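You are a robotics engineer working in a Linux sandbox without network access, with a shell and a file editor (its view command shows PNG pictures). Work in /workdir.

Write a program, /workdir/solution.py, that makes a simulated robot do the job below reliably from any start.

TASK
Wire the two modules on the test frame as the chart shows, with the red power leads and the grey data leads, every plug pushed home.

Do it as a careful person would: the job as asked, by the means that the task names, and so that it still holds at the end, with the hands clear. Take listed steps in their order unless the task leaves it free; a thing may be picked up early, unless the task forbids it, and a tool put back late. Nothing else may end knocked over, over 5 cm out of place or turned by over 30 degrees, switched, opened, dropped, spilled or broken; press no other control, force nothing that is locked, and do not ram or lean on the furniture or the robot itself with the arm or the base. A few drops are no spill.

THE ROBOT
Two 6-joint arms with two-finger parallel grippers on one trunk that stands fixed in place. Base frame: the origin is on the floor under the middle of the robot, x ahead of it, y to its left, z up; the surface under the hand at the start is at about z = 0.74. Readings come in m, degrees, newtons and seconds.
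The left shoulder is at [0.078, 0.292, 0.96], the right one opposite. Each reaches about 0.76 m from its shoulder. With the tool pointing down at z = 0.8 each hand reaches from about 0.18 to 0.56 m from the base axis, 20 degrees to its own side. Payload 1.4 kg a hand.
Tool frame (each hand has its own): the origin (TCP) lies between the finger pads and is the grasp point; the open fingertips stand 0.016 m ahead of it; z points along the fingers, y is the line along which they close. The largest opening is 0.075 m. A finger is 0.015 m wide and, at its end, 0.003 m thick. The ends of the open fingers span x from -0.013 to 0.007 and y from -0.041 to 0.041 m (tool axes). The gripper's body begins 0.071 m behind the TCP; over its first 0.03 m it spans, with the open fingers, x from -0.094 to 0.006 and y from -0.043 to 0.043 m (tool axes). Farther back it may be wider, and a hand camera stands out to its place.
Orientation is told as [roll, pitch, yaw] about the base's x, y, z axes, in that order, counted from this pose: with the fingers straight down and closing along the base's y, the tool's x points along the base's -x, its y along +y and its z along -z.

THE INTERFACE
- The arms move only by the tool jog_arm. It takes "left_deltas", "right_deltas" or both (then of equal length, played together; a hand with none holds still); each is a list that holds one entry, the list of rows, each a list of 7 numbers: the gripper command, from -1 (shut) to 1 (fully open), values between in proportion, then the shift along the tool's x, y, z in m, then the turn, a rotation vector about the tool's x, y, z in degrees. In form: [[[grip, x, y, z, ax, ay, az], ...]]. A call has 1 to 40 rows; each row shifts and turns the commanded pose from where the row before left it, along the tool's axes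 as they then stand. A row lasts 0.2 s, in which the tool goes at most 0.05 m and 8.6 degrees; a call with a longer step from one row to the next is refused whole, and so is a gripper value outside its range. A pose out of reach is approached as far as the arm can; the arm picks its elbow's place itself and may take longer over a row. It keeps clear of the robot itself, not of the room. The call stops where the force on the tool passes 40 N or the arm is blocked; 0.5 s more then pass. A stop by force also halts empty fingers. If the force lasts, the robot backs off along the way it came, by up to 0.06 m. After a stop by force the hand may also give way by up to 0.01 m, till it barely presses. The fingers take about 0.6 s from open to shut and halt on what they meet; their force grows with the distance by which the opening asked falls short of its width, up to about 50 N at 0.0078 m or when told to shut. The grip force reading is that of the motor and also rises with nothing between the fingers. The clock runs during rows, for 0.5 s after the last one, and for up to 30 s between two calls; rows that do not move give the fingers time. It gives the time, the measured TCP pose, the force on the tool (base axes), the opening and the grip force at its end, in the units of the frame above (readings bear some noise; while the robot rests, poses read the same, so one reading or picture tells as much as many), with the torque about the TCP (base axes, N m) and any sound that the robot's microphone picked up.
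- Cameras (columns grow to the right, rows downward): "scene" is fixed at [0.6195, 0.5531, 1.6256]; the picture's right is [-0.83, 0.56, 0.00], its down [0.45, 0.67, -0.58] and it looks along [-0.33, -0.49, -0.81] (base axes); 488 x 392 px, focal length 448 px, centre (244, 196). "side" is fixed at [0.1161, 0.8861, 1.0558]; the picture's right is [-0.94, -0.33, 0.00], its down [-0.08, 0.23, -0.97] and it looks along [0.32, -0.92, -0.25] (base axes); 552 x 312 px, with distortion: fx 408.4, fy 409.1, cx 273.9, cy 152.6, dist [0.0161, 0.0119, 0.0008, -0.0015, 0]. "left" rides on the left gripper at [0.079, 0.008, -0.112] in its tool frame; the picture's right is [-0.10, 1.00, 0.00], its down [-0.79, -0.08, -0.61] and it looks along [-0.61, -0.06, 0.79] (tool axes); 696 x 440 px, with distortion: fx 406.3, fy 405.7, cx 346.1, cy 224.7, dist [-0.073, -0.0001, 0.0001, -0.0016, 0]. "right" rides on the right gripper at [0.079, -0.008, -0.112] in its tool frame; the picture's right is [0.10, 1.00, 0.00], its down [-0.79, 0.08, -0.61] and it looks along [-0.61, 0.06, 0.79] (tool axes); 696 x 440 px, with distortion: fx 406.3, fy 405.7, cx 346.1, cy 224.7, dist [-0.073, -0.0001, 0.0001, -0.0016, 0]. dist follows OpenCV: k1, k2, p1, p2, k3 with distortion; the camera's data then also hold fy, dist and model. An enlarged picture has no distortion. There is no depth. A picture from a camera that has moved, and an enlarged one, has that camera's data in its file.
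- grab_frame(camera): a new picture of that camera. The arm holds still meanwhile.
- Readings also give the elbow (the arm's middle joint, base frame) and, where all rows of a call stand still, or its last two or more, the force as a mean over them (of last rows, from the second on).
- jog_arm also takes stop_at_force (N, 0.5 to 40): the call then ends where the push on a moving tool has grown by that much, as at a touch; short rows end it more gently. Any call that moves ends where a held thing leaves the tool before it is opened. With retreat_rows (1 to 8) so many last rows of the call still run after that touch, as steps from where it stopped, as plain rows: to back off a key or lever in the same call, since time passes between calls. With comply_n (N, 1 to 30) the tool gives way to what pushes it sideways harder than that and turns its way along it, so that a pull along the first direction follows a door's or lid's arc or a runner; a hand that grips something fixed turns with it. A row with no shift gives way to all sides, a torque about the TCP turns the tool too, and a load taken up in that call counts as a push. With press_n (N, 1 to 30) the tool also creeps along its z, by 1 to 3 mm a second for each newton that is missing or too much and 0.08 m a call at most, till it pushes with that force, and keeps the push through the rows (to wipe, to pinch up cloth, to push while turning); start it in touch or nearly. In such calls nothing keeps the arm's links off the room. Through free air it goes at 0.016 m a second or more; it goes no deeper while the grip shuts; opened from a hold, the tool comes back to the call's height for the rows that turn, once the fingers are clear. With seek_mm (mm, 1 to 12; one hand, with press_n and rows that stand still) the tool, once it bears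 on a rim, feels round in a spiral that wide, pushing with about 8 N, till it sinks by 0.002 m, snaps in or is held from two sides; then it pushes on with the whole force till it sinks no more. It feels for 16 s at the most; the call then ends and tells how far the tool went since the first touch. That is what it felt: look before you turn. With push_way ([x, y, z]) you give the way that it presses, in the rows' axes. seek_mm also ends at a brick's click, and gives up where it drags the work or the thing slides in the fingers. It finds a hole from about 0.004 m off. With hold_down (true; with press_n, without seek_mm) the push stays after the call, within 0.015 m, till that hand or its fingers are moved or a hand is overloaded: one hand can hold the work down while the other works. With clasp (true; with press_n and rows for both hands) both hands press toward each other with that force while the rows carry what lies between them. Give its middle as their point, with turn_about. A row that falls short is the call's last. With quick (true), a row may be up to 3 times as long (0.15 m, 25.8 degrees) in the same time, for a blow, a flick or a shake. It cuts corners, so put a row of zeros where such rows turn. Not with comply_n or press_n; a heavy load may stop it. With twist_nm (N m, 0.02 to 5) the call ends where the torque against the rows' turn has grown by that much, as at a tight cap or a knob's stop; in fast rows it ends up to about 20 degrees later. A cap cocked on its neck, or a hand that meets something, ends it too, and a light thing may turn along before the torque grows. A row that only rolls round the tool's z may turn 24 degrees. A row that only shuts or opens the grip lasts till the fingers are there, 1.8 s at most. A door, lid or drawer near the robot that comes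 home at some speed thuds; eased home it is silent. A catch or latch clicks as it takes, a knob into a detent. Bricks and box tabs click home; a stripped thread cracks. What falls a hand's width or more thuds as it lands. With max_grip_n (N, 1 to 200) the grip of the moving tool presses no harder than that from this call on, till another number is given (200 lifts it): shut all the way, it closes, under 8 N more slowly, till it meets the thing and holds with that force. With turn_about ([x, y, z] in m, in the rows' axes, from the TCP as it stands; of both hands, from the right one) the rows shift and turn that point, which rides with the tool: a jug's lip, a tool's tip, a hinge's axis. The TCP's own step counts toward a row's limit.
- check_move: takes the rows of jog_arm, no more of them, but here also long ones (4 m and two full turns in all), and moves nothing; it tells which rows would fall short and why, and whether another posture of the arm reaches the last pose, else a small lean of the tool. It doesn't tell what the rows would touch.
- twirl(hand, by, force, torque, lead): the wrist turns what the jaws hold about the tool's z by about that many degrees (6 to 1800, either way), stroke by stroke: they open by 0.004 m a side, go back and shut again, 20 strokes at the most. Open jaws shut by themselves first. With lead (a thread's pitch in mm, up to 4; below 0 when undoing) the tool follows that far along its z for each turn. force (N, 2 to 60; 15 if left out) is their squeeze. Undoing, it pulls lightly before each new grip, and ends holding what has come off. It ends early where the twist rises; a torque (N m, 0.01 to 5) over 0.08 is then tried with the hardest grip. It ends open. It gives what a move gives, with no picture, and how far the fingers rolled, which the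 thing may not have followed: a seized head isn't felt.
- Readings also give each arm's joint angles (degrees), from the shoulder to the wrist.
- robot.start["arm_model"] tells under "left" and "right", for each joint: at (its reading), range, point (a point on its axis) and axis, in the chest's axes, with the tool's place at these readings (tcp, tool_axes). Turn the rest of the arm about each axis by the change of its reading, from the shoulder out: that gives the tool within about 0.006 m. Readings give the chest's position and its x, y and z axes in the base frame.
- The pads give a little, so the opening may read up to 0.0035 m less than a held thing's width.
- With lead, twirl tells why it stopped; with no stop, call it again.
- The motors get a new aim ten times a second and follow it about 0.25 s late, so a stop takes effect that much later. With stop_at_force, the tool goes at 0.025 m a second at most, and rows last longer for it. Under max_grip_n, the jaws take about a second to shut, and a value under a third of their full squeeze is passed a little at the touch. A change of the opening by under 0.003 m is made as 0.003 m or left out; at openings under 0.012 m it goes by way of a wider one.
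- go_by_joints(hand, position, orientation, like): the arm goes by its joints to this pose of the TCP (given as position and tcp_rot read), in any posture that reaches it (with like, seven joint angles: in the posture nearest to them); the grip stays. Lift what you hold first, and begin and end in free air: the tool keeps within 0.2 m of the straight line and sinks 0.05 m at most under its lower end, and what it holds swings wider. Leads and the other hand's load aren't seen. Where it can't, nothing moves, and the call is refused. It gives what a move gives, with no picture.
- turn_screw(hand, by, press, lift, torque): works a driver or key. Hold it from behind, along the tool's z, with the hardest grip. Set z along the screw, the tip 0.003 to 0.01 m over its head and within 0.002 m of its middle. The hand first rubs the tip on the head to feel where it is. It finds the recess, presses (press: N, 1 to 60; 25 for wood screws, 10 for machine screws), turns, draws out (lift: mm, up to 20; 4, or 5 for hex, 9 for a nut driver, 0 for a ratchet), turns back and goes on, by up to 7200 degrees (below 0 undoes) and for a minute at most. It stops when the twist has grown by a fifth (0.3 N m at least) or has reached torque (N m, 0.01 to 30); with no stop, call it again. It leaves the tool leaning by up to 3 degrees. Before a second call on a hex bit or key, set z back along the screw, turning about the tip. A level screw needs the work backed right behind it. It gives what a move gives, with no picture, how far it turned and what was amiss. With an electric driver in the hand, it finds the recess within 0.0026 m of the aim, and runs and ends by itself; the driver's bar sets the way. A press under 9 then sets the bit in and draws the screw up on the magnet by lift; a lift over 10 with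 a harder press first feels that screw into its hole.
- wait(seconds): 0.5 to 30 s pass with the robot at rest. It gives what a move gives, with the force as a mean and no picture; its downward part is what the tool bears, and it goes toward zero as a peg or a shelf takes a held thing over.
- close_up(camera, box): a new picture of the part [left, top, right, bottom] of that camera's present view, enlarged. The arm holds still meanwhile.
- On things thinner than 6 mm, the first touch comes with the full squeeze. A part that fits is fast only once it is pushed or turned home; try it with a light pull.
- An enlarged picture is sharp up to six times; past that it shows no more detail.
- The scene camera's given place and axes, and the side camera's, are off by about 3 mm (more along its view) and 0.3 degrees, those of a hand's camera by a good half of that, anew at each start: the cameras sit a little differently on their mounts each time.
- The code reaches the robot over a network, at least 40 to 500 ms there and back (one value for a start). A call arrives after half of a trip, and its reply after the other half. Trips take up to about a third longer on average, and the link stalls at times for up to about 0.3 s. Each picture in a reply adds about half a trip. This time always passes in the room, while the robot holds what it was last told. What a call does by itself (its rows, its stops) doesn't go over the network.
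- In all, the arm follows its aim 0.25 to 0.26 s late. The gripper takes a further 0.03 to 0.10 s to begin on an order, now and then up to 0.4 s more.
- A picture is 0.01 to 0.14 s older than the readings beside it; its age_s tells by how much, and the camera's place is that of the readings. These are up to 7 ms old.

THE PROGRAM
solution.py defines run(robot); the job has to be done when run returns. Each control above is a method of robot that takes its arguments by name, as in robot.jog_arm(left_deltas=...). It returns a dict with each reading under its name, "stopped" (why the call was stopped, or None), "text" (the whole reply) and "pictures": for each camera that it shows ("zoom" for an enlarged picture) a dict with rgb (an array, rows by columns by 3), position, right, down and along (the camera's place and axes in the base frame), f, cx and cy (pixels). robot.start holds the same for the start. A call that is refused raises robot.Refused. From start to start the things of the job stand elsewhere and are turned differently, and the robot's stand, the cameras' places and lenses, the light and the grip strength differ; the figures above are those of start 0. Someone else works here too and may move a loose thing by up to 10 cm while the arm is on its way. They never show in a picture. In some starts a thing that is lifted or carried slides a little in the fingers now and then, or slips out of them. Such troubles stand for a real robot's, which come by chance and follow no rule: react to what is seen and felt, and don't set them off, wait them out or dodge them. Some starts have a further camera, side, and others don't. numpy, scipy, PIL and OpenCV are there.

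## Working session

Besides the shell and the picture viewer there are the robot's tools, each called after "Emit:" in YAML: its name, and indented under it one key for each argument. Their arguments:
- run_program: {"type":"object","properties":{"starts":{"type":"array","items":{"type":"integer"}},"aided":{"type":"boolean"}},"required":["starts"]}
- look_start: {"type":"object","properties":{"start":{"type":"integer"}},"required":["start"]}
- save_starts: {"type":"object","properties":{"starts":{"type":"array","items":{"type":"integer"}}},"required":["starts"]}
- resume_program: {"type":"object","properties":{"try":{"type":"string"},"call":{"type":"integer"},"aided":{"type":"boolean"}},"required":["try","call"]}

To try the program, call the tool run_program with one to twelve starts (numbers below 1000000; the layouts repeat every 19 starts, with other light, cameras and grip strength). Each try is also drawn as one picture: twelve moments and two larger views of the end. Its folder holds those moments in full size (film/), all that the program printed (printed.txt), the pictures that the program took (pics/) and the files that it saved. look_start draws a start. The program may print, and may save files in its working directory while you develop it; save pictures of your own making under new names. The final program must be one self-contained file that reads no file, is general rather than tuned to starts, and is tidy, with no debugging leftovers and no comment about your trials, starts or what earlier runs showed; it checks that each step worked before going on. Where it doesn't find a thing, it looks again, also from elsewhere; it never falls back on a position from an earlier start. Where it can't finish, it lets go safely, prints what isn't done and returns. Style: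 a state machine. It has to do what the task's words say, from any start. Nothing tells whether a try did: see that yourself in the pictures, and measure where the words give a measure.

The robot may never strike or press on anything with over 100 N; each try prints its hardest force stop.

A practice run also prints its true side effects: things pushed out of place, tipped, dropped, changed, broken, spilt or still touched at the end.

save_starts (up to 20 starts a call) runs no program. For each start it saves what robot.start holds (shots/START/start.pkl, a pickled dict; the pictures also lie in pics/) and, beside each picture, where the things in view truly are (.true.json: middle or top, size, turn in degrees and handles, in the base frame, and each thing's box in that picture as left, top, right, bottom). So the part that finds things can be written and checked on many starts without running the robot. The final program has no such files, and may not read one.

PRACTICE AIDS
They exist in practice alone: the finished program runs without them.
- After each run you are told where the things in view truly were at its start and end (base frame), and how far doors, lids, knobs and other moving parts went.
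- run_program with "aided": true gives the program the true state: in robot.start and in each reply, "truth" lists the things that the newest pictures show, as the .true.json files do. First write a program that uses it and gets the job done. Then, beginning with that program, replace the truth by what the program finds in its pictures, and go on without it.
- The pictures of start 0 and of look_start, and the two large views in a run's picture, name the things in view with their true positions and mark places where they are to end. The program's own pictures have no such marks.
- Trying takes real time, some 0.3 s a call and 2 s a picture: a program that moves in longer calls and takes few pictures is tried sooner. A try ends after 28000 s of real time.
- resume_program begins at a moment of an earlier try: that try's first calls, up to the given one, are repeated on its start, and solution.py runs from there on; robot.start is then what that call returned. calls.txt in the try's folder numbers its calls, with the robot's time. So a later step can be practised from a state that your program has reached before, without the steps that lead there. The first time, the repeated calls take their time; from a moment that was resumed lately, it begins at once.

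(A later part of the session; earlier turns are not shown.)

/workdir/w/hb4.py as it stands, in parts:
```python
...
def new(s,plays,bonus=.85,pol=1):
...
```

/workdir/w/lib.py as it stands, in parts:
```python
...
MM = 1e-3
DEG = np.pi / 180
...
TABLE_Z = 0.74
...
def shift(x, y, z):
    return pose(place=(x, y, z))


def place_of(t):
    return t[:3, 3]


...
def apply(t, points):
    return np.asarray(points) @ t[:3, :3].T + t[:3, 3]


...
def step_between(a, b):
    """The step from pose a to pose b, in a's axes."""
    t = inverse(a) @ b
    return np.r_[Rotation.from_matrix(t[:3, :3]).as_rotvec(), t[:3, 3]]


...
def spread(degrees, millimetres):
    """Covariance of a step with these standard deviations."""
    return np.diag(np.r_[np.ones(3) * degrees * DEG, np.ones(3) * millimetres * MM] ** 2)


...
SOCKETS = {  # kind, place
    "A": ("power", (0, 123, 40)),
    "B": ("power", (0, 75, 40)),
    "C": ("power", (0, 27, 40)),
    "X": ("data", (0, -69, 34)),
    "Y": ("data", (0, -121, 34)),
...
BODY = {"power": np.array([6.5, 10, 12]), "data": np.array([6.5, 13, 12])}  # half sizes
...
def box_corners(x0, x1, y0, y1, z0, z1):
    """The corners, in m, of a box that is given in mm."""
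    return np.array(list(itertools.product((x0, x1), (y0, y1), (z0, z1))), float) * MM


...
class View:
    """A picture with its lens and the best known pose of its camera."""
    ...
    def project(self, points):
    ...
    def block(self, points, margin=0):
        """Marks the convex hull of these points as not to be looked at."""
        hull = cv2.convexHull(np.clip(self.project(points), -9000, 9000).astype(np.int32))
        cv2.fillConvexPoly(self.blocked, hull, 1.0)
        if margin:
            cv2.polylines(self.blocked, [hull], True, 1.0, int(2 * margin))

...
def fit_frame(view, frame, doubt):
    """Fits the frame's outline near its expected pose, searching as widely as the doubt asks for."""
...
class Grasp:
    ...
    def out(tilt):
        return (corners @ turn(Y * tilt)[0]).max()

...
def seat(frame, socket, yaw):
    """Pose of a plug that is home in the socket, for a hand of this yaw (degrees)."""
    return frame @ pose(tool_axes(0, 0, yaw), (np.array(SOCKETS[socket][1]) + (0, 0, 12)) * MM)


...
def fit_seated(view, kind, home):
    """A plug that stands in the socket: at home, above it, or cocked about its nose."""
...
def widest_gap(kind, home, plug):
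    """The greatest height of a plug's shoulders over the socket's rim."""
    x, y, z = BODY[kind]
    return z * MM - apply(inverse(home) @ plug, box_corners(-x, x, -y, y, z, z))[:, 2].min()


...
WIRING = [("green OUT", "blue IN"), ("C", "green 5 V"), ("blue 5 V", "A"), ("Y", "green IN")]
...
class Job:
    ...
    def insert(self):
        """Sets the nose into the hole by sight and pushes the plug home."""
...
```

View /workdir/w/a.png

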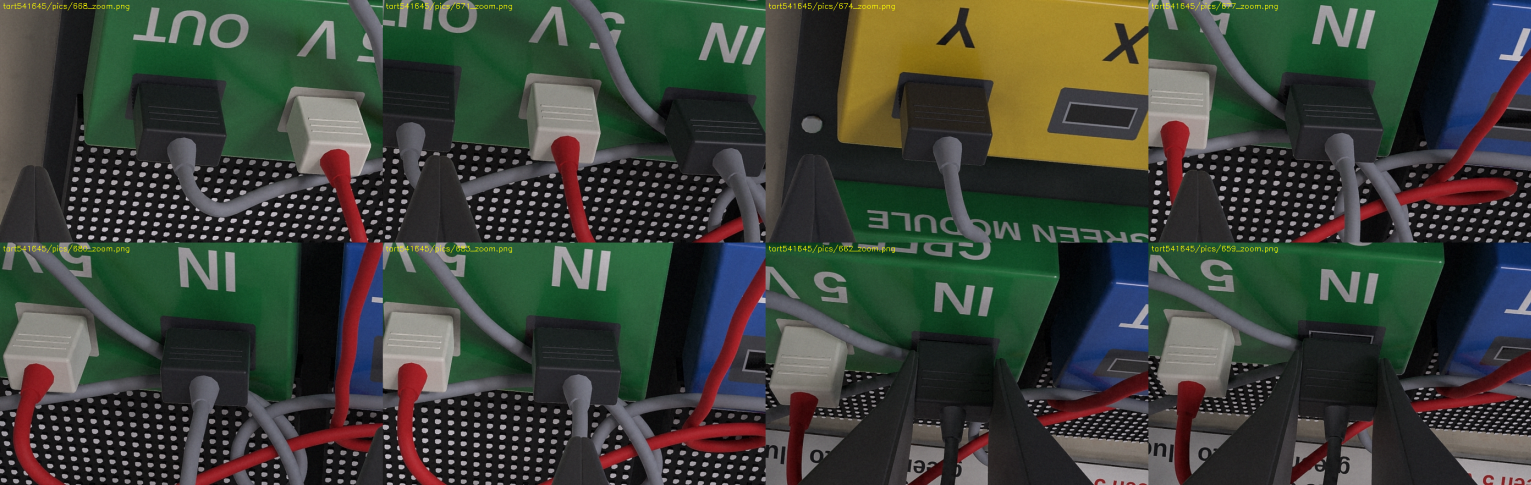

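```bash
cd /workdir; cat src/30_view.py src/50_rig.py; ls w | tr '\n' ' '
```

```text
# ---------------------------------------------------------------- pictures and edge fitting

def given_camera_pose(picture):
    u, _, vt = np.linalg.svd(np.array([picture["right"], picture["down"], picture["along"]], float).T)
    return pose(u @ vt, picture["position"])


def sample(image, pixels):
    """Interpolates an image at an array of pixel places."""
    grid = (pixels - 0.5).astype(np.float32).reshape(len(pixels), -1, 2)
    values = cv2.remap(image, grid[..., 0], grid[..., 1], cv2.INTER_LINEAR, borderMode=cv2.BORDER_REPLICATE)
    return values.reshape(pixels.shape[:-1] + image.shape[2:])


class View:
    """A picture with its lens and the best known pose of its camera."""

    def __init__(self, picture, camera_pose=None):
        self.rgb = np.asarray(picture["rgb"], np.float32)
        self.height, self.width = self.rgb.shape[:2]
        self.pose = given_camera_pose(picture) if camera_pose is None else camera_pose
        self.focal = np.array([picture["f"], picture.get("fy", picture["f"])], float)
        self.centre = np.array([picture["cx"], picture["cy"]], float)
        self.distortion = np.array(picture.get("dist", np.zeros(5)), float)
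        self.blocked = np.zeros((self.height, self.width), np.float32)

    @property
    def eye(self):
        return self.pose[:3, 3]

    def depth(self, points):
        return (np.asarray(points) - self.eye) @ self.pose[:3, 2]

    def project(self, points):
        local = (np.asarray(points) - self.eye) @ self.pose[:3, :3]
        flat = local[..., :2] / np.maximum(local[..., 2:], 1e-3)
        if self.distortion.any():
            k1, k2, p1, p2, k3 = self.distortion
            x, y = flat[..., 0], flat[..., 1]
            r = np.minimum(x * x + y * y, 2.0)
            gain = 1 + r * (k1 + r * (k2 + r * k3))
            flat = np.stack([x * gain + 2 * p1 * x * y + p2 * (r + 2 * x * x),
                             y * gain + 2 * p2 * x * y + p1 * (r + 2 * y * y)], -1)
        return flat * self.focal + self.centre

    def rays(self, pixels):
        lens = np.array([[self.focal[0], 0, self.centre[0]], [0, self.focal[1], self.centre[1]], [0, 0, 1]])
        flat = cv2.undistortPoints(np.array(pixels, float).reshape(-1, 1, 2), lens, self.distortion)[:, 0]
        return unit(np.c_[flat, np.ones(len(flat))] @ self.pose[:3, :3].T)

    def shows(self, points, margin=2):
        """Which points lie in the picture and clear of what is known to block it."""
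        pixels = self.project(points)
        inside = (pixels > margin).all(-1) & (pixels < (self.width - margin, self.height - margin)).all(-1)
        if self.eye[0] < PLATFORM[1] * MM:
            inside &= ~hidden_by_box(self.eye, points, *PLATFORM_SPAN)
        return inside & (self.depth(points) > 0.03) & (sample(self.blocked, pixels) < 0.5)

    def block(self, points, margin=0):
        """Marks the convex hull of these points as not to be looked at."""
        hull = cv2.convexHull(np.clip(self.project(points), -9000, 9000).astype(np.int32))
        cv2.fillConvexPoly(self.blocked, hull, 1.0)
        if margin:
            cv2.polylines(self.blocked, [hull], True, 1.0, int(2 * margin))

    def box_round(self, points):
        """A part of the picture, of the picture's shape, that holds these points."""
        pixels, size = self.project(points), np.array([self.width, self.height])
        half = size / 2 * np.clip((np.ptp(pixels, axis=0) / size).max(), 1 / 6, 1)
        middle = np.clip((pixels.min(0) + pixels.max(0)) / 2, half, size - half)
        return [round(float(value)) for value in (*(middle - half), *(middle + half))]

    def from_above(self, low, high, z, step):
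        """The picture laid on a level rectangle (rows along x), which cells it shows, and their places."""
        x, y = np.meshgrid(*(np.arange(a, b, step) for a, b in zip(low, high)), indexing="ij")
        places = np.dstack([x, y, np.full_like(x, z)])
        return sample(self.rgb, self.project(places)), self.shows(places), places

    def outline_in_picture(self, outline, where):
        """The outline's shown points, their pixels, and their normals and tangents (per mm) there."""
        outline = outline[self.shows(apply(where, outline[:, :3]))]
        pixels = self.project(apply(where, outline[:, :3]))
        tangents = self.project(apply(where, outline[:, :3] + outline[:, 3:6] * MM)) - pixels
        outward = self.project(apply(where, outline[:, :3] + outline[:, 6:9] * MM)) - pixels
        normals = unit(tangents[:, ::-1] * (-1, 1))
        return outline, pixels, normals * np.sign((normals * outward).sum(1))[:, None], tangents

    def find_edges(self, pixels, normals, tangents, contrast, reach):
        """Offset along each normal to the likeliest edge within reach, and whether there is one."""
        offsets = np.arange(-reach - 1.5, reach + 1.51, 0.5)
        sideways = np.linspace(-0.8, 0.8, 7)
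        grid = (pixels[:, None, None] + offsets[:, None, None] * normals[:, None, None]
                + sideways[:, None] * tangents[:, None, None])
        profile = sample(self.rgb, grid).mean(2)
        profile = (profile[:, :-2] + profile[:, 1:-1] + profile[:, 2:]) / 3
        slope, offsets = profile[:, 4:] - profile[:, :-4], offsets[3:-3]
        strength = np.linalg.norm(slope, axis=2) * (contrast[:, None] * slope.sum(2) >= 0)
        peak = (strength[:, 1:-1] >= strength[:, :-2]) & (strength[:, 1:-1] > strength[:, 2:])
        score = peak * np.sqrt(strength[:, 1:-1]) * np.exp(-(offsets[1:-1] / reach) ** 2)
        rows, best = np.arange(len(pixels)), score.argmax(1) + 1
        before, top, after = (strength[rows, best + k] for k in (-1, 0, 1))
        fine = 0.25 * (before - after) / np.minimum(before - 2 * top + after, -1e-6)
        found = (score.max(1) > 0) & (top > 2.5 + 0.03 * profile[rows, best + 2].mean(1))
        return offsets[best] + np.clip(fine, -0.5, 0.5), found


class Fit:
    """The pose at which an outline lies best on a view's edges, given a start and its covariance.

    outline(eye) gives the edge points for an eye in the thing's axes. information and pull
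    describe what the picture alone says about a step from that pose; support is the share
    of the shown edge that was found, and amount its weight.
    """

    def __init__(self, view, outline, start, covariance, reaches, expected=None):
        expected = start if expected is None else expected
        prior = np.linalg.inv(covariance)
        self.pose, self.information, self.pull = start, np.zeros((6, 6)), np.zeros(6)
        self.support = self.amount = 0.0
        for reach in reaches:
            points = outline(apply(inverse(self.pose), view.eye))
            if view.shows(apply(self.pose, points[:, :3])).sum() < 8:
                self.support = self.amount = 0.0
                return
            points, pixels, normals, tangents = view.outline_in_picture(points, self.pose)
            offsets, found = view.find_edges(pixels, normals, tangents, points[:, 9], reach)
            targets = pixels + offsets[:, None] * normals
            places, width = points[:, :3], max(0.7, reach / 3)
            for _ in range(3):
                pixels = view.project(apply(self.pose, places))
                errors = ((targets - pixels) * normals).sum(1)
                slopes = np.stack([((view.project(apply(self.pose, places + 1e-5 * axis)) - pixels)
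                                    * normals).sum(1) / 1e-5 for axis in np.eye(3)], 1)
                jacobian = np.c_[np.cross(places, slopes), slopes]
                weights = found * points[:, 10] / (1 + (errors / width) ** 2) ** 2
                self.information = jacobian.T @ (jacobian * weights[:, None])
                self.pull = jacobian.T @ (weights * errors)
                step = np.linalg.solve(self.information + prior,
                                       self.pull + prior @ step_between(self.pose, expected))
                self.pose = self.pose @ from_step(step)
                self.pull = self.pull - self.information @ step
            agrees = found & (np.abs(errors) < 1.3 * width)
            self.amount = (agrees * points[:, 10]).sum()
            self.support = self.amount / points[:, 10].sum()


def edge_maps(view, blur, margin):
    """For each of twelve directions, how much of a clean edge across it each pixel shows (0 to 1)."""
    level = cv2.GaussianBlur(np.log(view.rgb + 12), (0, 0), blur)
    grey = level.mean(2, keepdims=True)
    level = np.dstack([grey, (level - grey) * 1.5])
    gx, gy = (cv2.Sobel(level, -1, *order) * blur / 3.2 for order in ((1, 0), (0, 1)))
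    xx, yy, xy = (gx * gx).sum(2), (gy * gy).sum(2), (gx * gy).sum(2)
    size = np.sqrt(xx + yy) + 1e-6
    weight = np.minimum(size / 0.25, 1) ** 0.7 * (1 - view.blocked) / size ** 2
    maps = [np.maximum(weight * ((xx - yy) * np.cos(angle) + 2 * xy * np.sin(angle) - 0.3 * size ** 2) / 0.7, 0)
            for angle in np.arange(12) * np.pi / 6]
    return np.pad(np.array(maps, np.float32), ((0, 0), (margin, margin), (margin, margin)))


def best_slide(view, outline, candidates, reach, blur, count=1):
    """Slides the outline, at each candidate pose, over the picture; gives the best (score, pose) pairs."""
    margin, stride = int(reach) + 2, max(1, int(blur * 1.2))
    maps = edge_maps(view, blur, margin)
    line = np.arange(-(int(reach) // stride), int(reach) // stride + 1) * stride
    slides = np.stack(np.meshgrid(line, line), -1).reshape(-1, 2)
    jumps, results = slides @ (1, maps.shape[2]), []
    for where in candidates:
        points = outline(apply(inverse(where), view.eye))
        points = points[points[:, 10] > 0.2]
        if view.shows(apply(where, points[:, :3])).sum() < 8:
            continue
        points, pixels, normals, _ = view.outline_in_picture(points, where)
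        thin = slice(None, None, 1 + len(points) // 200)
        weights, pixels, normals = points[thin, 10].astype(np.float32), pixels[thin], normals[thin]
        layers = np.round(np.arctan2(normals[:, 1], normals[:, 0]) * 12 / np.pi).astype(int) % 12
        at = np.ravel_multi_index((layers, *(pixels.astype(int) + margin).T[::-1]), maps.shape)
        scores = maps.ravel()[at + jumps[:, None]] @ weights / (weights.sum() + 10)
        best = scores.argmax()
        swing = turn(np.cross(*view.rays([pixels.mean(0), pixels.mean(0) + slides[best]])))
        results.append((scores[best], pose(swing, view.eye - swing @ view.eye) @ where))
    return sorted(results, key=lambda result: -result[0])[:count]
# ---------------------------------------------------------------- moving and looking

STILL = np.zeros(6)


class Rig:
    """The robot's controls, in terms of true poses."""

    def __init__(self, robot):
        self.robot = robot
        self.arms = {hand: Arm(hand, robot.start) for hand in HANDS}
        self.heard = ""

    def other(self, arm):
        return self.arms[HANDS[arm.hand == "left"]]

    def jog(self, arm, steps, **options):
        """Plays the steps, in as many calls as it takes; gives why they were stopped, or None."""
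        for first in range(0, len(steps), 40):
            rows = [[arm.grip, *map(float, step[3:]), *map(float, step[:3] / DEG)] for step in steps[first:first + 40]]
            reply = self.robot.jog_arm(**{arm.hand + "_deltas": [rows]}, **options)
            self.heard += str(reply.get("heard") or "")
            for each in self.arms.values():
                each.update(reply)
            arm.command = functools.reduce(np.matmul, map(from_step, steps[first:first + 40]), arm.command)
            if reply["stopped"]:
                arm.command = arm.reading
                return reply["stopped"]
        return None

    def follow(self, arm, readings, stride, swing, **options):
        """Goes from the first of these readings through the others, by at most stride (m) and swing a row."""
        steps = []
        for here, there in zip(readings, readings[1:]):
            distance, angle = gap(here, there)
            count = int(max(1, np.ceil(distance / stride), np.ceil(angle / swing)))
            stations = [between(here, there, k / count) for k in range(count + 1)]
            steps += [step_between(a, b) for a, b in zip(stations, stations[1:])]
        return self.jog(arm, steps, **options)

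    def move(self, arm, *tools, stride=0.01, swing=5 * DEG, **options):
        """Takes the tool through these poses on straight lines."""
        readings, joints = [arm.reading], arm.joints
        for tool in tools:
            reading, joints, _ = arm.eased(arm.aim(tool, joints)[0], joints)
            readings.append(reading)
        return self.follow(arm, readings, stride, swing, **options)

    def sweep(self, arm, *tools, stride=0.03, **options):
        """Takes the tool through these poses, turning the joints evenly in between."""
        readings, joints = [arm.reading], arm.joints
        for tool in tools:
            reading, goal, margin = arm.eased(arm.aim(tool)[0], arm.rest)
            if margin < 0:
                return "out of reach"
            distance, angle = gap(readings[-1], reading)
            count = int(max(1, np.ceil(1.15 * distance / stride), np.ceil(np.abs(goal - joints).max() / (7 * DEG)),
                            np.ceil(angle / (7 * DEG))))
            readings += [arm.chain(joints + (goal - joints) * k / count)[0] for k in range(1, count + 1)]
            joints = goal
        return self.follow(arm, readings, 0.048, 8.4 * DEG, **options)

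    def press(self, arm, point, way, force):
        """Goes down by the way, presses straight down with a point of the hand, and lets up again."""
        arm.command = arm.reading
        lowered = shift(0, 0, -way) @ arm.reading
        ramp = [arm.wind_up(-Z * force * part, point) @ lowered for part in np.linspace(0, 1, 9)]
        descent = [between(arm.reading, lowered, part) for part in (0, 0.25, 0.5, 0.75)]
        if not self.follow(arm, descent + ramp, 0.02, 5 * DEG):
            self.follow(arm, [arm.command, arm.reading], 0.012, 3 * DEG)

    def set_opening(self, arm, opening, **options):
        arm.grip = float(np.clip(opening / 0.0375 - 1, -1, 1))
        return self.jog(arm, [STILL] * 3, **options)

    def picture(self, camera, box=None):
        if box is None:
            return self.robot.grab_frame(camera=camera)["pictures"][camera]
        return self.robot.close_up(camera=camera, box=box)["pictures"]["zoom"]

    def look(self, arm, points=None, blocking=True):
        """A view from this arm's camera, enlarged to the given points."""
        box = None if points is None else View(arm.lens, arm.camera).box_round(points)
        picture = self.picture(arm.hand, box)
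        arm.reading = given_camera_pose(picture) @ inverse(arm.given_mount)
        view = View(picture, arm.camera)
        if blocking:
            for hull in gripper_hulls(arm.opening):
                view.block(apply(arm.tool, hull), 3)
        return view


__pycache__ a.png b b.png ba.py ba2.py build.sh cal.py cal2.py cal_e.py cr.py cv1.py data.png dev.py e.py e1.py e10.py e11.py e12.py e2.py e3.py e4.py e5.py e6.py e7.py e8.py e9.py ed.py ends.py fr.py geo.py hb.py hb2.py hb3.py hb4.py hb5.py hb6.py hl.py j.py jl.py k1.py kin.py lib.py m mont.py o0 o1 p0.png p1.png p10.png p11.png p12.png p13.png p14.png p15.png p16.png p17.png p18.png p2.png p3.png p4.png p5.png p6.png p7.png p8.png p9.png pick_e.py pl.py power.png pr.py rd.py res_e.py s side.py spy.py state.pkl state2.pkl t1.py t10.py t11.py t12.py t13.py t14.py t15.py t16.py t17.py t18.py t2.py t3.py t4.py t40.py t41.py t42.py t43.py t44.py t5.py t6.py t60.py t61.py t62.py t63.py t64.py t65.py t66.py t67.py t68.py t7.py t8.py t85.py t9.py x0.py x1.py x2.py x3.py x4.py 
```

```bash
cd /workdir; cat src/10_base.py | sed -n 1,102p; cat src/20_shapes.py
```

```text
"""Wires the test frame's two modules as the chart shows.

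The scene camera finds the frame, and each arm learns the errors of its readings from pictures of it. Then,
plug by plug: a hand's camera finds the plug on the table; the hand takes it, turns it upright in the fingers
against the side of a box, sets its nose into the socket by sight and touch, and pushes till it snaps home.
The state machine is the class Job, at the end.
"""
import functools
import itertools

import cv2
import numpy as np
from scipy.spatial.distance import cdist
from scipy.spatial.transform import Rotation

MM = 1e-3
DEG = np.pi / 180
X, Y, Z = np.eye(3)
TABLE_Z = 0.74
HANDS = ("left", "right")
SIDE = {"left": 1, "right": -1}


# ---------------------------------------------------------------- poses (4 x 4 matrices)

def skew(v):
    return np.array([[0, -v[2], v[1]], [v[2], 0, -v[0]], [-v[1], v[0], 0]])


def turn(vector):
    """Rotation matrix of a rotation vector."""
    angle = np.linalg.norm(vector)
    if angle < 1e-12:
        return np.eye(3)
    k = skew(vector / angle)
    return np.eye(3) + np.sin(angle) * k + (1 - np.cos(angle)) * k @ k


def pose(rotation=np.eye(3), place=(0, 0, 0)):
    result = np.eye(4)
    result[:3, :3], result[:3, 3] = rotation, place
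    return result


def shift(x, y, z):
    return pose(place=(x, y, z))


def place_of(t):
    return t[:3, 3]


def inverse(t):
    return pose(t[:3, :3].T, -t[:3, :3].T @ t[:3, 3])


def apply(t, points):
    return np.asarray(points) @ t[:3, :3].T + t[:3, 3]


def from_step(step):
    """Pose of a step: a rotation vector, then a shift."""
    return pose(turn(step[:3]), step[3:])


def step_between(a, b):
    """The step from pose a to pose b, in a's axes."""
    t = inverse(a) @ b
    return np.r_[Rotation.from_matrix(t[:3, :3]).as_rotvec(), t[:3, 3]]


def gap(a, b):
    """Distance and angle between two poses."""
    step = step_between(a, b)
    return np.linalg.norm(step[3:]), np.linalg.norm(step[:3])


def adjoint(t):
    """Carries small steps from the axes of t to those that t is given in."""
    r = t[:3, :3]
    return np.block([[r, np.zeros((3, 3))], [skew(t[:3, 3]) @ r, r]])


def between(a, b, part):
    """The pose that lies this part of the way from a to b."""
    return a @ from_step(step_between(a, b) * part)


def spread(degrees, millimetres):
    """Covariance of a step with these standard deviations."""
    return np.diag(np.r_[np.ones(3) * degrees * DEG, np.ones(3) * millimetres * MM] ** 2)


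def unit(vectors):
    return vectors / (np.linalg.norm(vectors, axis=-1, keepdims=True) + 1e-12)


def tool_axes(roll, pitch, yaw):
    """The tool's axes for an orientation in degrees, as the readings give it."""
    return Rotation.from_euler("xyz", [roll, pitch, yaw], degrees=True).as_matrix() @ np.diag([-1.0, 1, -1])


# ---------------------------------------------------------------- the things' shapes (mm)

# The test frame's axes: origin on the table under the middle of the near row of sockets,
# x towards the modules, y to the left.
BOXES = {  # x from, x to, y from, y to, top
    "supply": (-40, 22, -5, 155, 40),
    "sender": (-40, 22, -152.5, -37.5, 34),
    "blue": (60, 122, 7, 157, 36),
    "green": (60, 122, -157, -7, 36),
}
PLATE = (-57, 205, -168, 168, 6)
PANELS = (122, 198, -157, 157, 20)
# The robot's own platform, which overhangs the table, and the shoulders on it.
ROBOT_AXES = shift(0, 0, TABLE_Z + 70 * MM)
PLATFORM = (-300, 168, -450, 450, 42)
SHOULDERS = [(0, 122, y - 35, y + 35, 195) for y in (-292, 292)]
PLATFORM_SPAN = apply(ROBOT_AXES, np.array([(*PLATFORM[0:4:2], 0), (*PLATFORM[1:4:2], PLATFORM[4])]) * MM)
SOCKETS = {  # kind, place
    "A": ("power", (0, 123, 40)),
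    "B": ("power", (0, 75, 40)),
    "C": ("power", (0, 27, 40)),
    "X": ("data", (0, -69, 34)),
    "Y": ("data", (0, -121, 34)),
    "blue IN": ("data", (100, 130, 36)),
    "blue 5 V": ("power", (100, 82, 36)),
    "blue OUT": ("data", (100, 34, 36)),
    "green IN": ("data", (100, -34, 36)),
    "green 5 V": ("power", (100, -82, 36)),
    "green OUT": ("data", (100, -130, 36)),
}
# A plug's axes: origin in the middle of its body, y across its width, z along its nose.
BODY = {"power": np.array([6.5, 10, 12]), "data": np.array([6.5, 13, 12])}  # half sizes
NOSE = {"power": np.array([3.25, 7, 4]), "data": np.array([3.0, 10, 4])}
NOSE_MIDDLE = np.array([0, 0, 16])
NOSE_TIP = shift(0, 0, 20 * MM)
BODY_ROUNDING, NOSE_ROUNDING = 1.25, 0.35
BOOT_RADII, BOOT_LENGTH = (4.5, 3.0), 10


def edge_points(start, end, outward, contrast, weight, spacing):
    """Points along an edge. Columns: place (m), direction, outward normal, contrast, weight.

    The contrast is 1 where the outer side is brighter, -1 where it is darker, 0 if unknown.
    """
    start, end = np.array(start, float), np.array(end, float)
    count = max(2, round(np.linalg.norm(end - start) / spacing))
    places = start + np.outer((np.arange(count) + 0.5) / count, end - start)
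    return np.c_[places * MM, np.tile([*unit(end - start), *outward, contrast, weight], (count, 1))]


def rectangle_points(x0, x1, y0, y1, z, contrast, weight, corner, spacing):
    sides = [((x0, y0 + corner), (x0, y1 - corner), -X), ((x1, y0 + corner), (x1, y1 - corner), X),
             ((x0 + corner, y0), (x1 - corner, y0), -Y), ((x0 + corner, y1), (x1 - corner, y1), Y)]
    return np.vstack([edge_points((*a, z), (*b, z), out, contrast, weight, spacing) for a, b, out in sides])


def frame_outline():
    """Edge points of the sockets, the boxes and the plate."""
    parts = []
    for kind, (x, y, z) in SOCKETS.values():
        if kind == "power":
            parts.append(rectangle_points(x - 9.05, x + 9.05, y - 12.05, y + 12.05, z, -1, 1, 2, 4))
            parts.append(rectangle_points(x - 3.7, x + 3.7, y - 7.6, y + 7.6, z, 1, 0.3, 1, 4))
        else:
            parts.append(rectangle_points(x - 9, x + 9, y - 15, y + 15, z, 1 if x == 0 else 0, 1, 2, 4))
            parts.append(rectangle_points(x - 3.2, x + 3.2, y - 10.3, y + 10.3, z, 1, 0.3, 1, 4))
    for x0, x1, y0, y1, z in BOXES.values():
        parts.append(rectangle_points(x0, x1 - 0.6, y0 + 0.3, y1 - 0.3, z, 0, 0.15, 4, 9))
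    plate = rectangle_points(*PLATE, 1, 0.15, 4, 9)
    return np.vstack(parts + [plate[plate[:, 0] < 0.1]])


FRAME_OUTLINE = frame_outline()


def finger_outline(opening):
    """Edges of both finger tips as the hand's camera sees them, in the tool's axes."""
    corners = [((-16.8, 0.4, 5.2), (-7.7, 0.4, 15.1), -Y), ((-4.9, 0.3, 16.3), (2.1, 0.3, 16.5), -Y),
               ((5.4, 0.5, 15.0), (5.8, 2.5, 15.3), Z), ((5.0, 3.7, 12.7), (4.1, 8.5, -10.5), Y),
               ((4.8, 9.7, -14.8), (5.4, 14.2, -27.2), Y)]
    parts = []
    for side in (-1, 1):
        for a, b, outward in corners:
            ends = [(np.array(p) + (0, opening / 2 / MM, 0)) * (1, side, 1) for p in (a, b)]
            parts.append(edge_points(*ends, outward * (1, side, 1), 0, 1, 1.5))
    return np.vstack(parts)


def hidden_by_box(eye, points, low, high):
    """For each point, whether the box lies between it and the eye."""
    sight = points - eye
    sight[np.abs(sight) < 1e-9] = 1e-9
    a, b = (low - eye) / sight, (high - eye) / sight
    enters, leaves = np.minimum(a, b).max(-1), np.maximum(a, b).min(-1)
    return (enters < leaves) & (enters < 1) & (leaves > 0)


def box_edges(middle, half, rounding, spacing):
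    """Points on a rounded box's twelve edges, with their directions and their two faces' normals."""
    rows, inner = [], half - rounding
    for axis, u, v in itertools.product(range(3), (-1, 1), (-1, 1)):
        along, first, second = np.eye(3)[axis], u * np.eye(3)[axis - 1], v * np.eye(3)[axis - 2]
        count = max(2, round(2 * inner[axis] / spacing))
        for s in ((np.arange(count) + 0.5) / count * 2 - 1) * (inner[axis] - 0.4):
            rows.append([middle + s * along + (first + second) * inner, along, first, second])
    return np.array(rows)


def box_outline(edges, rounding, eye):
    """The edges of a rounded box that face the eye: place, direction, normal, and whether on its rim."""
    places, along, first, second = edges.transpose(1, 0, 2)
    facing = [((eye - places) * face).sum(1) for face in (first, second)]
    rim = facing[0] * facing[1] <= 0
    normal = unit(np.cross(places - eye, along))
    normal *= np.sign((normal * (first + second)).sum(1) + 1e-9)[:, None]
    places = places + rounding * np.where(rim[:, None], normal, unit(first + second))
    crease = np.minimum(*facing) > 0.2 * np.linalg.norm(eye)
    return np.c_[places, along, normal, rim][rim | crease]


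def boot_outline(eye):
    """The sides of the cable's boot and the far half of its foot, as box_outline gives them."""
    toward = unit(eye * (1, 1, 0))
    side, rows = np.cross(Z, toward), []
    for sign, part in itertools.product((-1, 1), np.linspace(0.1, 0.9, 7)):
        radius = BOOT_RADII[0] + part * (BOOT_RADII[1] - BOOT_RADII[0])
        rows.append([*(sign * radius * side - Z * (12 + part * BOOT_LENGTH)), *Z, *(sign * side), 1])
    if eye[2] < -0.25 * np.linalg.norm(eye):
        for angle in np.linspace(-1.1, 1.1, 7):
            outward = np.cos(angle) * toward + np.sin(angle) * side
            rows.append([*(BOOT_RADII[0] * outward - Z * 12), *np.cross(Z, outward), *outward, 1])
    return np.array(rows)


def box_corners(x0, x1, y0, y1, z0, z1):
    """The corners, in m, of a box that is given in mm."""
    return np.array(list(itertools.product((x0, x1), (y0, y1), (z0, z1))), float) * MM


class Shape:
    """A plug's shape. Edgewise, it is turned a quarter round its nose, so that y lies across its thickness."""

    def __init__(self, kind, edgewise):
        order = [1, 0, 2] if edgewise else [0, 1, 2]
        self.kind, self.edgewise = kind, edgewise
        self.body, self.nose = BODY[kind][order], NOSE[kind][order]
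        self.width = 2 * self.body[1] * MM
        self.hinge = self.body * (1, 0, -1) * MM  # the corner about which it turns in a light grip
        self.body_edges = box_edges(np.zeros(3), self.body, BODY_ROUNDING, 1.3)
        self.nose_edges = box_edges(NOSE_MIDDLE, self.nose, NOSE_ROUNDING, 1.3)
        signs = box_corners(-1, 1, -1, 1, -1, 1)
        self.hulls = [signs * self.body, signs * self.nose + NOSE_MIDDLE * MM, box_corners(-4, 4, -4, 4, -22, -12)]
        self.corners = np.vstack(self.hulls[:2])
        self.skin = np.vstack([self.corners, self.body_edges[::4, 0] * MM])

    def outline(self, eye, contrast=0):
        """The plug's edges as seen from a point given in its own axes; the contrast is that of its rim."""
        eye, body, nose = eye / MM, self.body, self.nose
        shell = box_outline(self.body_edges, BODY_ROUNDING, eye)
        shell = shell[~hidden_by_box(eye, shell[:, :3], np.array([-4, -4, -24]), np.array([4, 4, -12.5]))]
        shell = shell[~hidden_by_box(eye, shell[:, :3], NOSE_MIDDLE - nose, NOSE_MIDDLE + nose)]
        tip = box_outline(self.nose_edges, NOSE_ROUNDING, eye)
        rest = np.vstack([tip[tip[:, 2] > 13], boot_outline(eye)])
        points = np.vstack([shell, rest[~hidden_by_box(eye, rest[:, :3], 0.3 - body, body - 0.3)]])
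        rim = points[:, 9]
        return np.c_[points[:, :3] * MM, points[:, 3:9], contrast * rim * (points[:, 2] > -11.9), 0.25 + 0.75 * rim]


SHAPES = {(kind, edgewise): Shape(kind, edgewise) for kind in BODY for edgewise in (False, True)}

# The hand, in the tool's axes. A finger is given by levels: z, x from, x to, thickness.
FINGER = np.array([(16, -6, 5, 3.2), (5, -16.8, 5.2, 5.7), (-10, -26, 5.5, 9), (-28, -45, 6, 15), (-53, -93, 7, 38),
                   (-72, -94, 7, 42)])
PALM, CAMERA, WRIST = (-94, 8, -85, 85, -95, -68), (52, 106, -30, 30, -140, -92), (-82, -4, -40, 40, -240, -95)


def finger_level(level, opening, side):
    """The four corners of a finger's cross-section."""
    z, back, front, thickness = level * MM
    return np.array([(x, side * (opening / 2 + out), z) for x in (back, front) for out in (0, thickness)])


def gripper_hulls(opening):
    """Convex parts of the fingers and the palm."""
    return [box_corners(*PALM)] + [np.vstack([finger_level(level, opening, side) for level in pair])
                                   for side in (-1, 1) for pair in zip(FINGER, FINGER[1:])]


@functools.lru_cache
def hand_points(opening):
    """Points all over the hand, close enough together to stand for it."""
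    points = []
    for z, side in itertools.product(np.arange(16, -72, -2.0), (-1, 1)):
        level = np.array([np.interp(-z, -FINGER[:, 0], column) for column in FINGER.T])
        a, b, c, d = finger_level(level, opening, side)
        points += [np.linspace(a, b, 4), np.linspace(b, d, 9), c[None]]
    for x0, x1, y0, y1, z0, z1 in (PALM, CAMERA, WRIST):
        grid = itertools.product(np.linspace(x0, x1, 7), np.linspace(y0, y1, 9), np.linspace(z0, z1, 4))
        points.append(np.array(list(grid)) * MM)
    return np.vstack(points)
```

```bash
cd /workdir; nproc; cat > w/sv.py <<'E'
# collects verify pictures: (run, socket, wide view, tight view, frame pose in the given camera's world)
import sys,glob,json,re,pickle,os
os.environ['OMP_NUM_THREADS']='1'
sys.path.insert(0,'/workdir/w')
from lib import *
from PIL import Image
ORIG={0:(.372,.04),1:(.322,.04),2:(.372,-.06),3:(.322,-.01),4:(.422,-.01),5:(.322,-.01),6:(.422,-.06),7:(.322,-.11),8:(.322,.04),9:(.322,-.01),10:(.372,-.01),11:(.372,.04),12:(.372,-.06),13:(.422,-.01),14:(.372,-.01),15:(.422,.04),16:(.372,-.11),17:(.322,.04),18:(.422,-.06)}
ALL=[s for l in WIRING for s in l]
def load(f):
    p=json.load(open(f[:-4]+'.json')); p['rgb']=np.array(Image.open(f).convert('RGB')); return p
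num=lambda f:int(f.split('/')[-1].split('_')[0])
def one(d):
    s=int(d.split('start')[1]); F=shift(*ORIG[s%19],TABLE_Z)
    fs=sorted(glob.glob(d+'/pics/*.png'),key=num); out=[]; k=len(fs)-1
    J=lambda f:json.load(open(f[:-4]+'.json'))
    while J(fs[k])['f']>1400 and J(fs[k-1])['f']<1000 and np.allclose(J(fs[k])['position'],J(fs[k-1])['position'],atol=1e-3):
        wide=View(load(fs[k-1])); best=None
        fit=fit_frame(wide,F,spread(3,12))
        fr=fit.pose
        t=View(load(fs[k]))
        so=min(ALL,key=lambda so:np.linalg.norm(t.project(place_of(seat(fr,so,0)))-(348,220)))
        for o in ALL: wide.block(apply(seat(fr,o,0),box_corners(-8,8,-14,14,-24,12)),4)
        fit=fit_frame(wide,fr,spread(0.7,2))
        out.append((d.split('/')[-1],so,fs[k-1],fs[k],fit.pose,fit.support)); k-=2
    return out[::-1]
if __name__=='__main__':
    from multiprocessing import Pool
    r=sum(Pool(4).map(one,sorted(d for a in sys.argv[1:] for d in glob.glob(f'/workdir/runs/{a}*'))),[])
    pickle.dump(r,open('/workdir/w/sv.pkl','wb')); print(len(r), np.percentile([x[5] for x in r],[0,2,10,50]))
E
time python3 w/sv.py 060 061
cat > w/sv2.py <<'E'
from sv import *
r=pickle.load(open('/workdir/w/sv.pkl','rb'))
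def ev(x):
    run,so,wf,tf,fr,sup=x
    kind=SOCKETS[so][0]; home=seat(fr,so,0); v=View(load(tf))
    fit=fit_seated(v,kind,home); st=step_between(home,fit.pose)
    return widest_gap(kind,home,fit.pose)/MM,fit.support,st[:3]/DEG,st[3:]/MM
from multiprocessing import Pool
e=Pool(4).map(ev,r)
np.set_printoptions(precision=1,suppress=True)
for kind in BODY:
    g=[y[0] for x,y in zip(r,e) if SOCKETS[x[1]][0]==kind]; print(kind,len(g),np.percentile(g,[0,10,50,90,97,100]))
for x,y in zip(r,e):
    if y[0]>0.75 or (x[0].endswith('541645') and x[1]=='green IN'): print(x[0],x[1],num(x[3]),'%.2f gap %.2f sup %.2f'%(x[5],y[0],y[1]),y[2],y[3])
E
cd w; time python3 sv2.py
```

```text
2
192 [0.21467556 0.44214724 0.66498798 0.83596734]
power 92 [-2.  -0.1  0.1  1.2  2.7  6.9]
data 100 [-1.2 -0.4  0.3  2.7  4.2  9.8]
060_start110701 Y 666 0.84 gap 0.79 sup 0.96 [ 1.4  0.7 -0.9] [-0.3  0.3 -0.4]
060_start139157 blue IN 899 0.82 gap 0.82 sup 0.82 [-1.5 -1.3  0.6] [ 0.4 -0.9 -0.3]
060_start139157 green IN 902 0.38 gap 3.86 sup 0.25 [ 6.1 -2.2 -0. ] [ 0.8  2.2 -2.2]
060_start139157 blue 5 V 905 0.93 gap 1.82 sup 0.80 [ 0.3 -1.9 -1.3] [ 0.9 -0.4 -1.5]
060_start139157 blue 5 V 908 0.71 gap 2.88 sup 0.46 [-0.3 -6.8  0.6] [ 2.3 -0.8 -2. ]
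060_start139157 blue 5 V 911 0.96 gap 1.38 sup 0.49 [5.8 0.9 0.7] [-0.3  1.9 -0.2]
060_start27637 green 5 V 798 0.65 gap 0.99 sup 0.68 [ 1.8 -0.2  0.3] [ 0.2  1.  -0.6]
060_start337406 blue IN 722 0.75 gap 1.16 sup 0.36 [3.9 3.9 0.4] [-1.2  1.3  0.2]
060_start337406 blue 5 V 728 0.45 gap 1.81 sup 0.77 [1.1 1.  0.6] [-0.4  0.4 -1.5]
060_start353802 green OUT 607 0.90 gap 1.42 sup 0.64 [ 1.4 -2.6 -0.3] [ 0.9  0.8 -0.8]
060_start353802 Y 613 0.81 gap 0.93 sup 0.80 [ 1.3 -1.3 -0.6] [ 0.3  0.4 -0.5]
060_start353802 green IN 617 0.52 gap 9.78 sup 0.31 [-0.8 -4.4 -0.2] [ 1.9 -0.3 -9.1]
060_start436886 green IN 895 0.96 gap 1.15 sup 0.83 [-1.3  2.9 -0.5] [-1.  -0.2 -0.5]
060_start436886 green IN 899 0.92 gap 1.64 sup 0.92 [-1.7  2.1 -0.1] [-0.7 -0.3 -1. ]
060_start436886 green IN 902 0.91 gap 1.87 sup 0.71 [-1.6  2.1  0.4] [-0.7 -0.3 -1.3]
060_start436886 A 915 0.81 gap 1.08 sup 0.96 [ 0.5  2.2 -0.5] [-0.6  0.5 -0.7]
060_start699263 blue 5 V 900 0.92 gap 1.12 sup 0.96 [-2.4 -0.9 -0.8] [ 0.4 -0.7 -0.6]
060_start763634 green OUT 607 0.49 gap 8.05 sup 0.40 [-7.3 -4.7  0.3] [ 2.  -3.  -5.7]
060_start909633 green 5 V 658 0.83 gap 1.13 sup 0.97 [ 0.5  0.6 -1. ] [-0.1  0.3 -1. ]
060_start909633 blue IN 669 0.89 gap 1.51 sup 0.49 [-1.1 -3.8 -0.3] [ 1.3 -0.4 -0.8]
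061_start215217 green OUT 738 0.84 gap 0.81 sup 0.87 [1.6 0.8 0.9] [-0.3  0.6 -0.4]
061_start541645 green OUT 668 0.60 gap 4.23 sup 0.28 [ 5.6 -1.5 -0. ] [ 0.5  2.1 -2.7]
061_start541645 green 5 V 671 0.85 gap 1.20 sup 0.95 [ 1.5  0.2 -0.7] [ 0.1  0.5 -0.9]
061_start541645 green IN 677 0.90 gap 3.07 sup 0.91 [ 5.4 -2.7  0.6] [ 0.9  1.7 -1.5]
061_start541645 green IN 680 0.92 gap 0.87 sup 0.71 [3.9 3.9 0.3] [-1.2  1.1  0.5]
061_start541645 green IN 683 0.85 gap 0.98 sup 0.65 [7.2 6.4 2.2] [-1.9  1.7  1.5]
061_start701464 green OUT 576 0.59 gap 3.39 sup 0.63 [ 4.8  1.2 -0.2] [-0.2  2.5 -2.1]
061_start707801 green OUT 1055 0.49 gap 2.66 sup 0.37 [ 0.6 -0.1  0.4] [ 0.1  0.3 -2.5]
061_start707801 green 5 V 1061 0.68 gap 2.77 sup 0.54 [ 5.  -1.9  1.3] [ 0.8  2.  -1.6]
061_start773433 green OUT 775 0.45 gap 3.67 sup 0.38 [-5.8 -0.2  1. ] [ 0.1 -2.4 -2.3]
061_start773433 C 791 0.56 gap 2.66 sup 0.54 [-0.7 -3.6  0.2] [ 1.5 -0.6 -2.1]
061_start786690 green 5 V 707 0.95 gap 1.39 sup 0.91 [2.4 0.7 0.8] [-0.2  0.8 -0.9]
061_start854084 green OUT 656 0.46 gap 4.54 sup 0.26 [0.7 0.7 0.1] [-0.3  0.1 -4.3]
061_start854084 green 5 V 659 0.43 gap 6.90 sup 0.53 [-1.3 -5.3  1.1] [ 2.2 -0.6 -6. ]
061_start854084 green IN 665 0.47 gap 3.21 sup 0.34 [-6.9  0.4  0.3] [-0.1 -2.4 -1.5]
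061_start873146 blue IN 1006 0.76 gap 1.13 sup 0.85 [-3.6  1.9 -0.4] [-0.7 -1.3 -0.1]
061_start873146 blue IN 1009 0.84 gap 1.68 sup 0.90 [-3.1  1.8 -0.3] [-0.7 -1.  -0.7]
061_start873146 blue IN 1013 0.79 gap 1.05 sup 0.62 [-1.9  2.4  1. ] [-0.8 -0.8 -0.3]
061_start873146 green IN 1016 0.34 gap 3.52 sup 0.26 [ 0.5  4.8 -0. ] [-1.8  0.2 -2.8]
061_start873146 A 1019 0.21 gap 1.22 sup 0.14 [-1.6  5.   0.3] [-1.7 -0.3 -0.3]
061_start873146 green IN 1035 0.82 gap 0.86 sup 0.77 [-0.3 -3.  -0.6] [ 0.9 -0.  -0.4]
real	1m11.286s
user	2m7.352s
sys	0m12.074s

real	0m13.144s
user	0m25.014s
sys	0m0.343s
```

```bash
cd /workdir; d=runs/061_start250875; cat $d/printed.txt | head -12; awk '{print $1,$2,$4,$5,$6,$7,$8}' $d/calls.txt | grep -v "close_up *$" | grep -v "jog_arm *$" | head -40; cat > w/sheet.py <<'E'
# sheet.py dir t0 t1 [cols] [scale] [every]: the program's pictures between two robot times
import glob,sys,re
from PIL import Image, ImageDraw
d,t0,t1=sys.argv[1],float(sys.argv[2]),float(sys.argv[3]); cols=int(sys.argv[4]) if len(sys.argv)>4 else 8; sc=float(sys.argv[5]) if len(sys.argv)>5 else .28; ev=int(sys.argv[6]) if len(sys.argv)>6 else 1
num=lambda f:int(f.split('/')[-1].split('_')[0])
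fs=sorted([f for f in glob.glob(d+'/pics/*.png') if num(f)>0],key=num)
calls=[l.split() for l in open(d+'/calls.txt') if re.match(r'\d',l)]
pc=[(int(c[0]),float(c[1])) for c in calls if c[3] in('close_up','grab_frame')]
print(len(fs),len(pc))
sel=[(f,c) for f,c in zip(fs,pc) if t0<=c[1]<=t1][::ev]
w,h=int(696*sc),int(440*sc); im=Image.new('RGB',(w*cols,h*-(-len(sel)//cols)))
for k,(f,c) in enumerate(sel):
    im.paste(Image.open(f).resize((w,h),Image.LANCZOS),(k%cols*w,k//cols*h))
    ImageDraw.Draw(im).text((k%cols*w+2,k//cols*h+2),f'p{num(f)} c{c[0]} {c[1]:.0f}s',fill=(255,255,0))
im.save('/workdir/w/a.png')
E
python3 w/sheet.py $d 75 470 9 0.25 2
```

```text
Setback: the plug doesn't come out
Setback: the plug isn't held by its faces
Setback: stopped in row 4 (left hand): the force on the tool passed its limit at 40 N (the readings are from after the stop); the commanded pose is now the measured one
Setback: the plug in the hand can't be made out
Setback: the plug in the hand can't be made out
Setback: the fingers hold too little of the plug
Setback: the hand doesn't get to its place
Setback: the hand doesn't get to its place
Setback: the plug in the hand can't be made out
Setback: no loose data plug is to be seen
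Setback: no loose data plug is to be seen
Setback: no loose data plug is to be seen
3 4.1 grab_frame    
8 11.4 grab_frame    
10 15.2 grab_frame    
12 19.3 grab_frame    
14 22.5 grab_frame    
16 26.2 grab_frame    
18 30.5 grab_frame    
22 39.2 grab_frame    
24 42.8 grab_frame    
26 47.0 grab_frame    
28 49.8 grab_frame    
30 53.6 grab_frame    
32 57.5 grab_frame    
34 61.6 grab_frame    
40 69.8 grab_frame    
52 87.5 grab_frame    
71 117.0 grab_frame    
95 151.6 grab_frame    
118 186.1 grab_frame    
137 217.1 grab_frame    
162 260.5 grab_frame    
184 292.8 grab_frame    
194 306.4 grab_frame    
199 312.7 grab_frame    
202 316.9 grab_frame    
208 324.4 grab_frame    
212 331.0 grab_frame    
220 341.6 grab_frame    
225 348.5 grab_frame    
231 356.7 grab_frame    
235 367.6 grab_frame    
242 389.2 wait    
246 404.6 grab_frame    
274 441.6 grab_frame    
288 462.0 grab_frame    
304 489.4 grab_frame    
337 544.6 grab_frame    
343 556.2 grab_frame    
383 613.7 grab_frame    
389 621.0 grab_frame    
755 755
```

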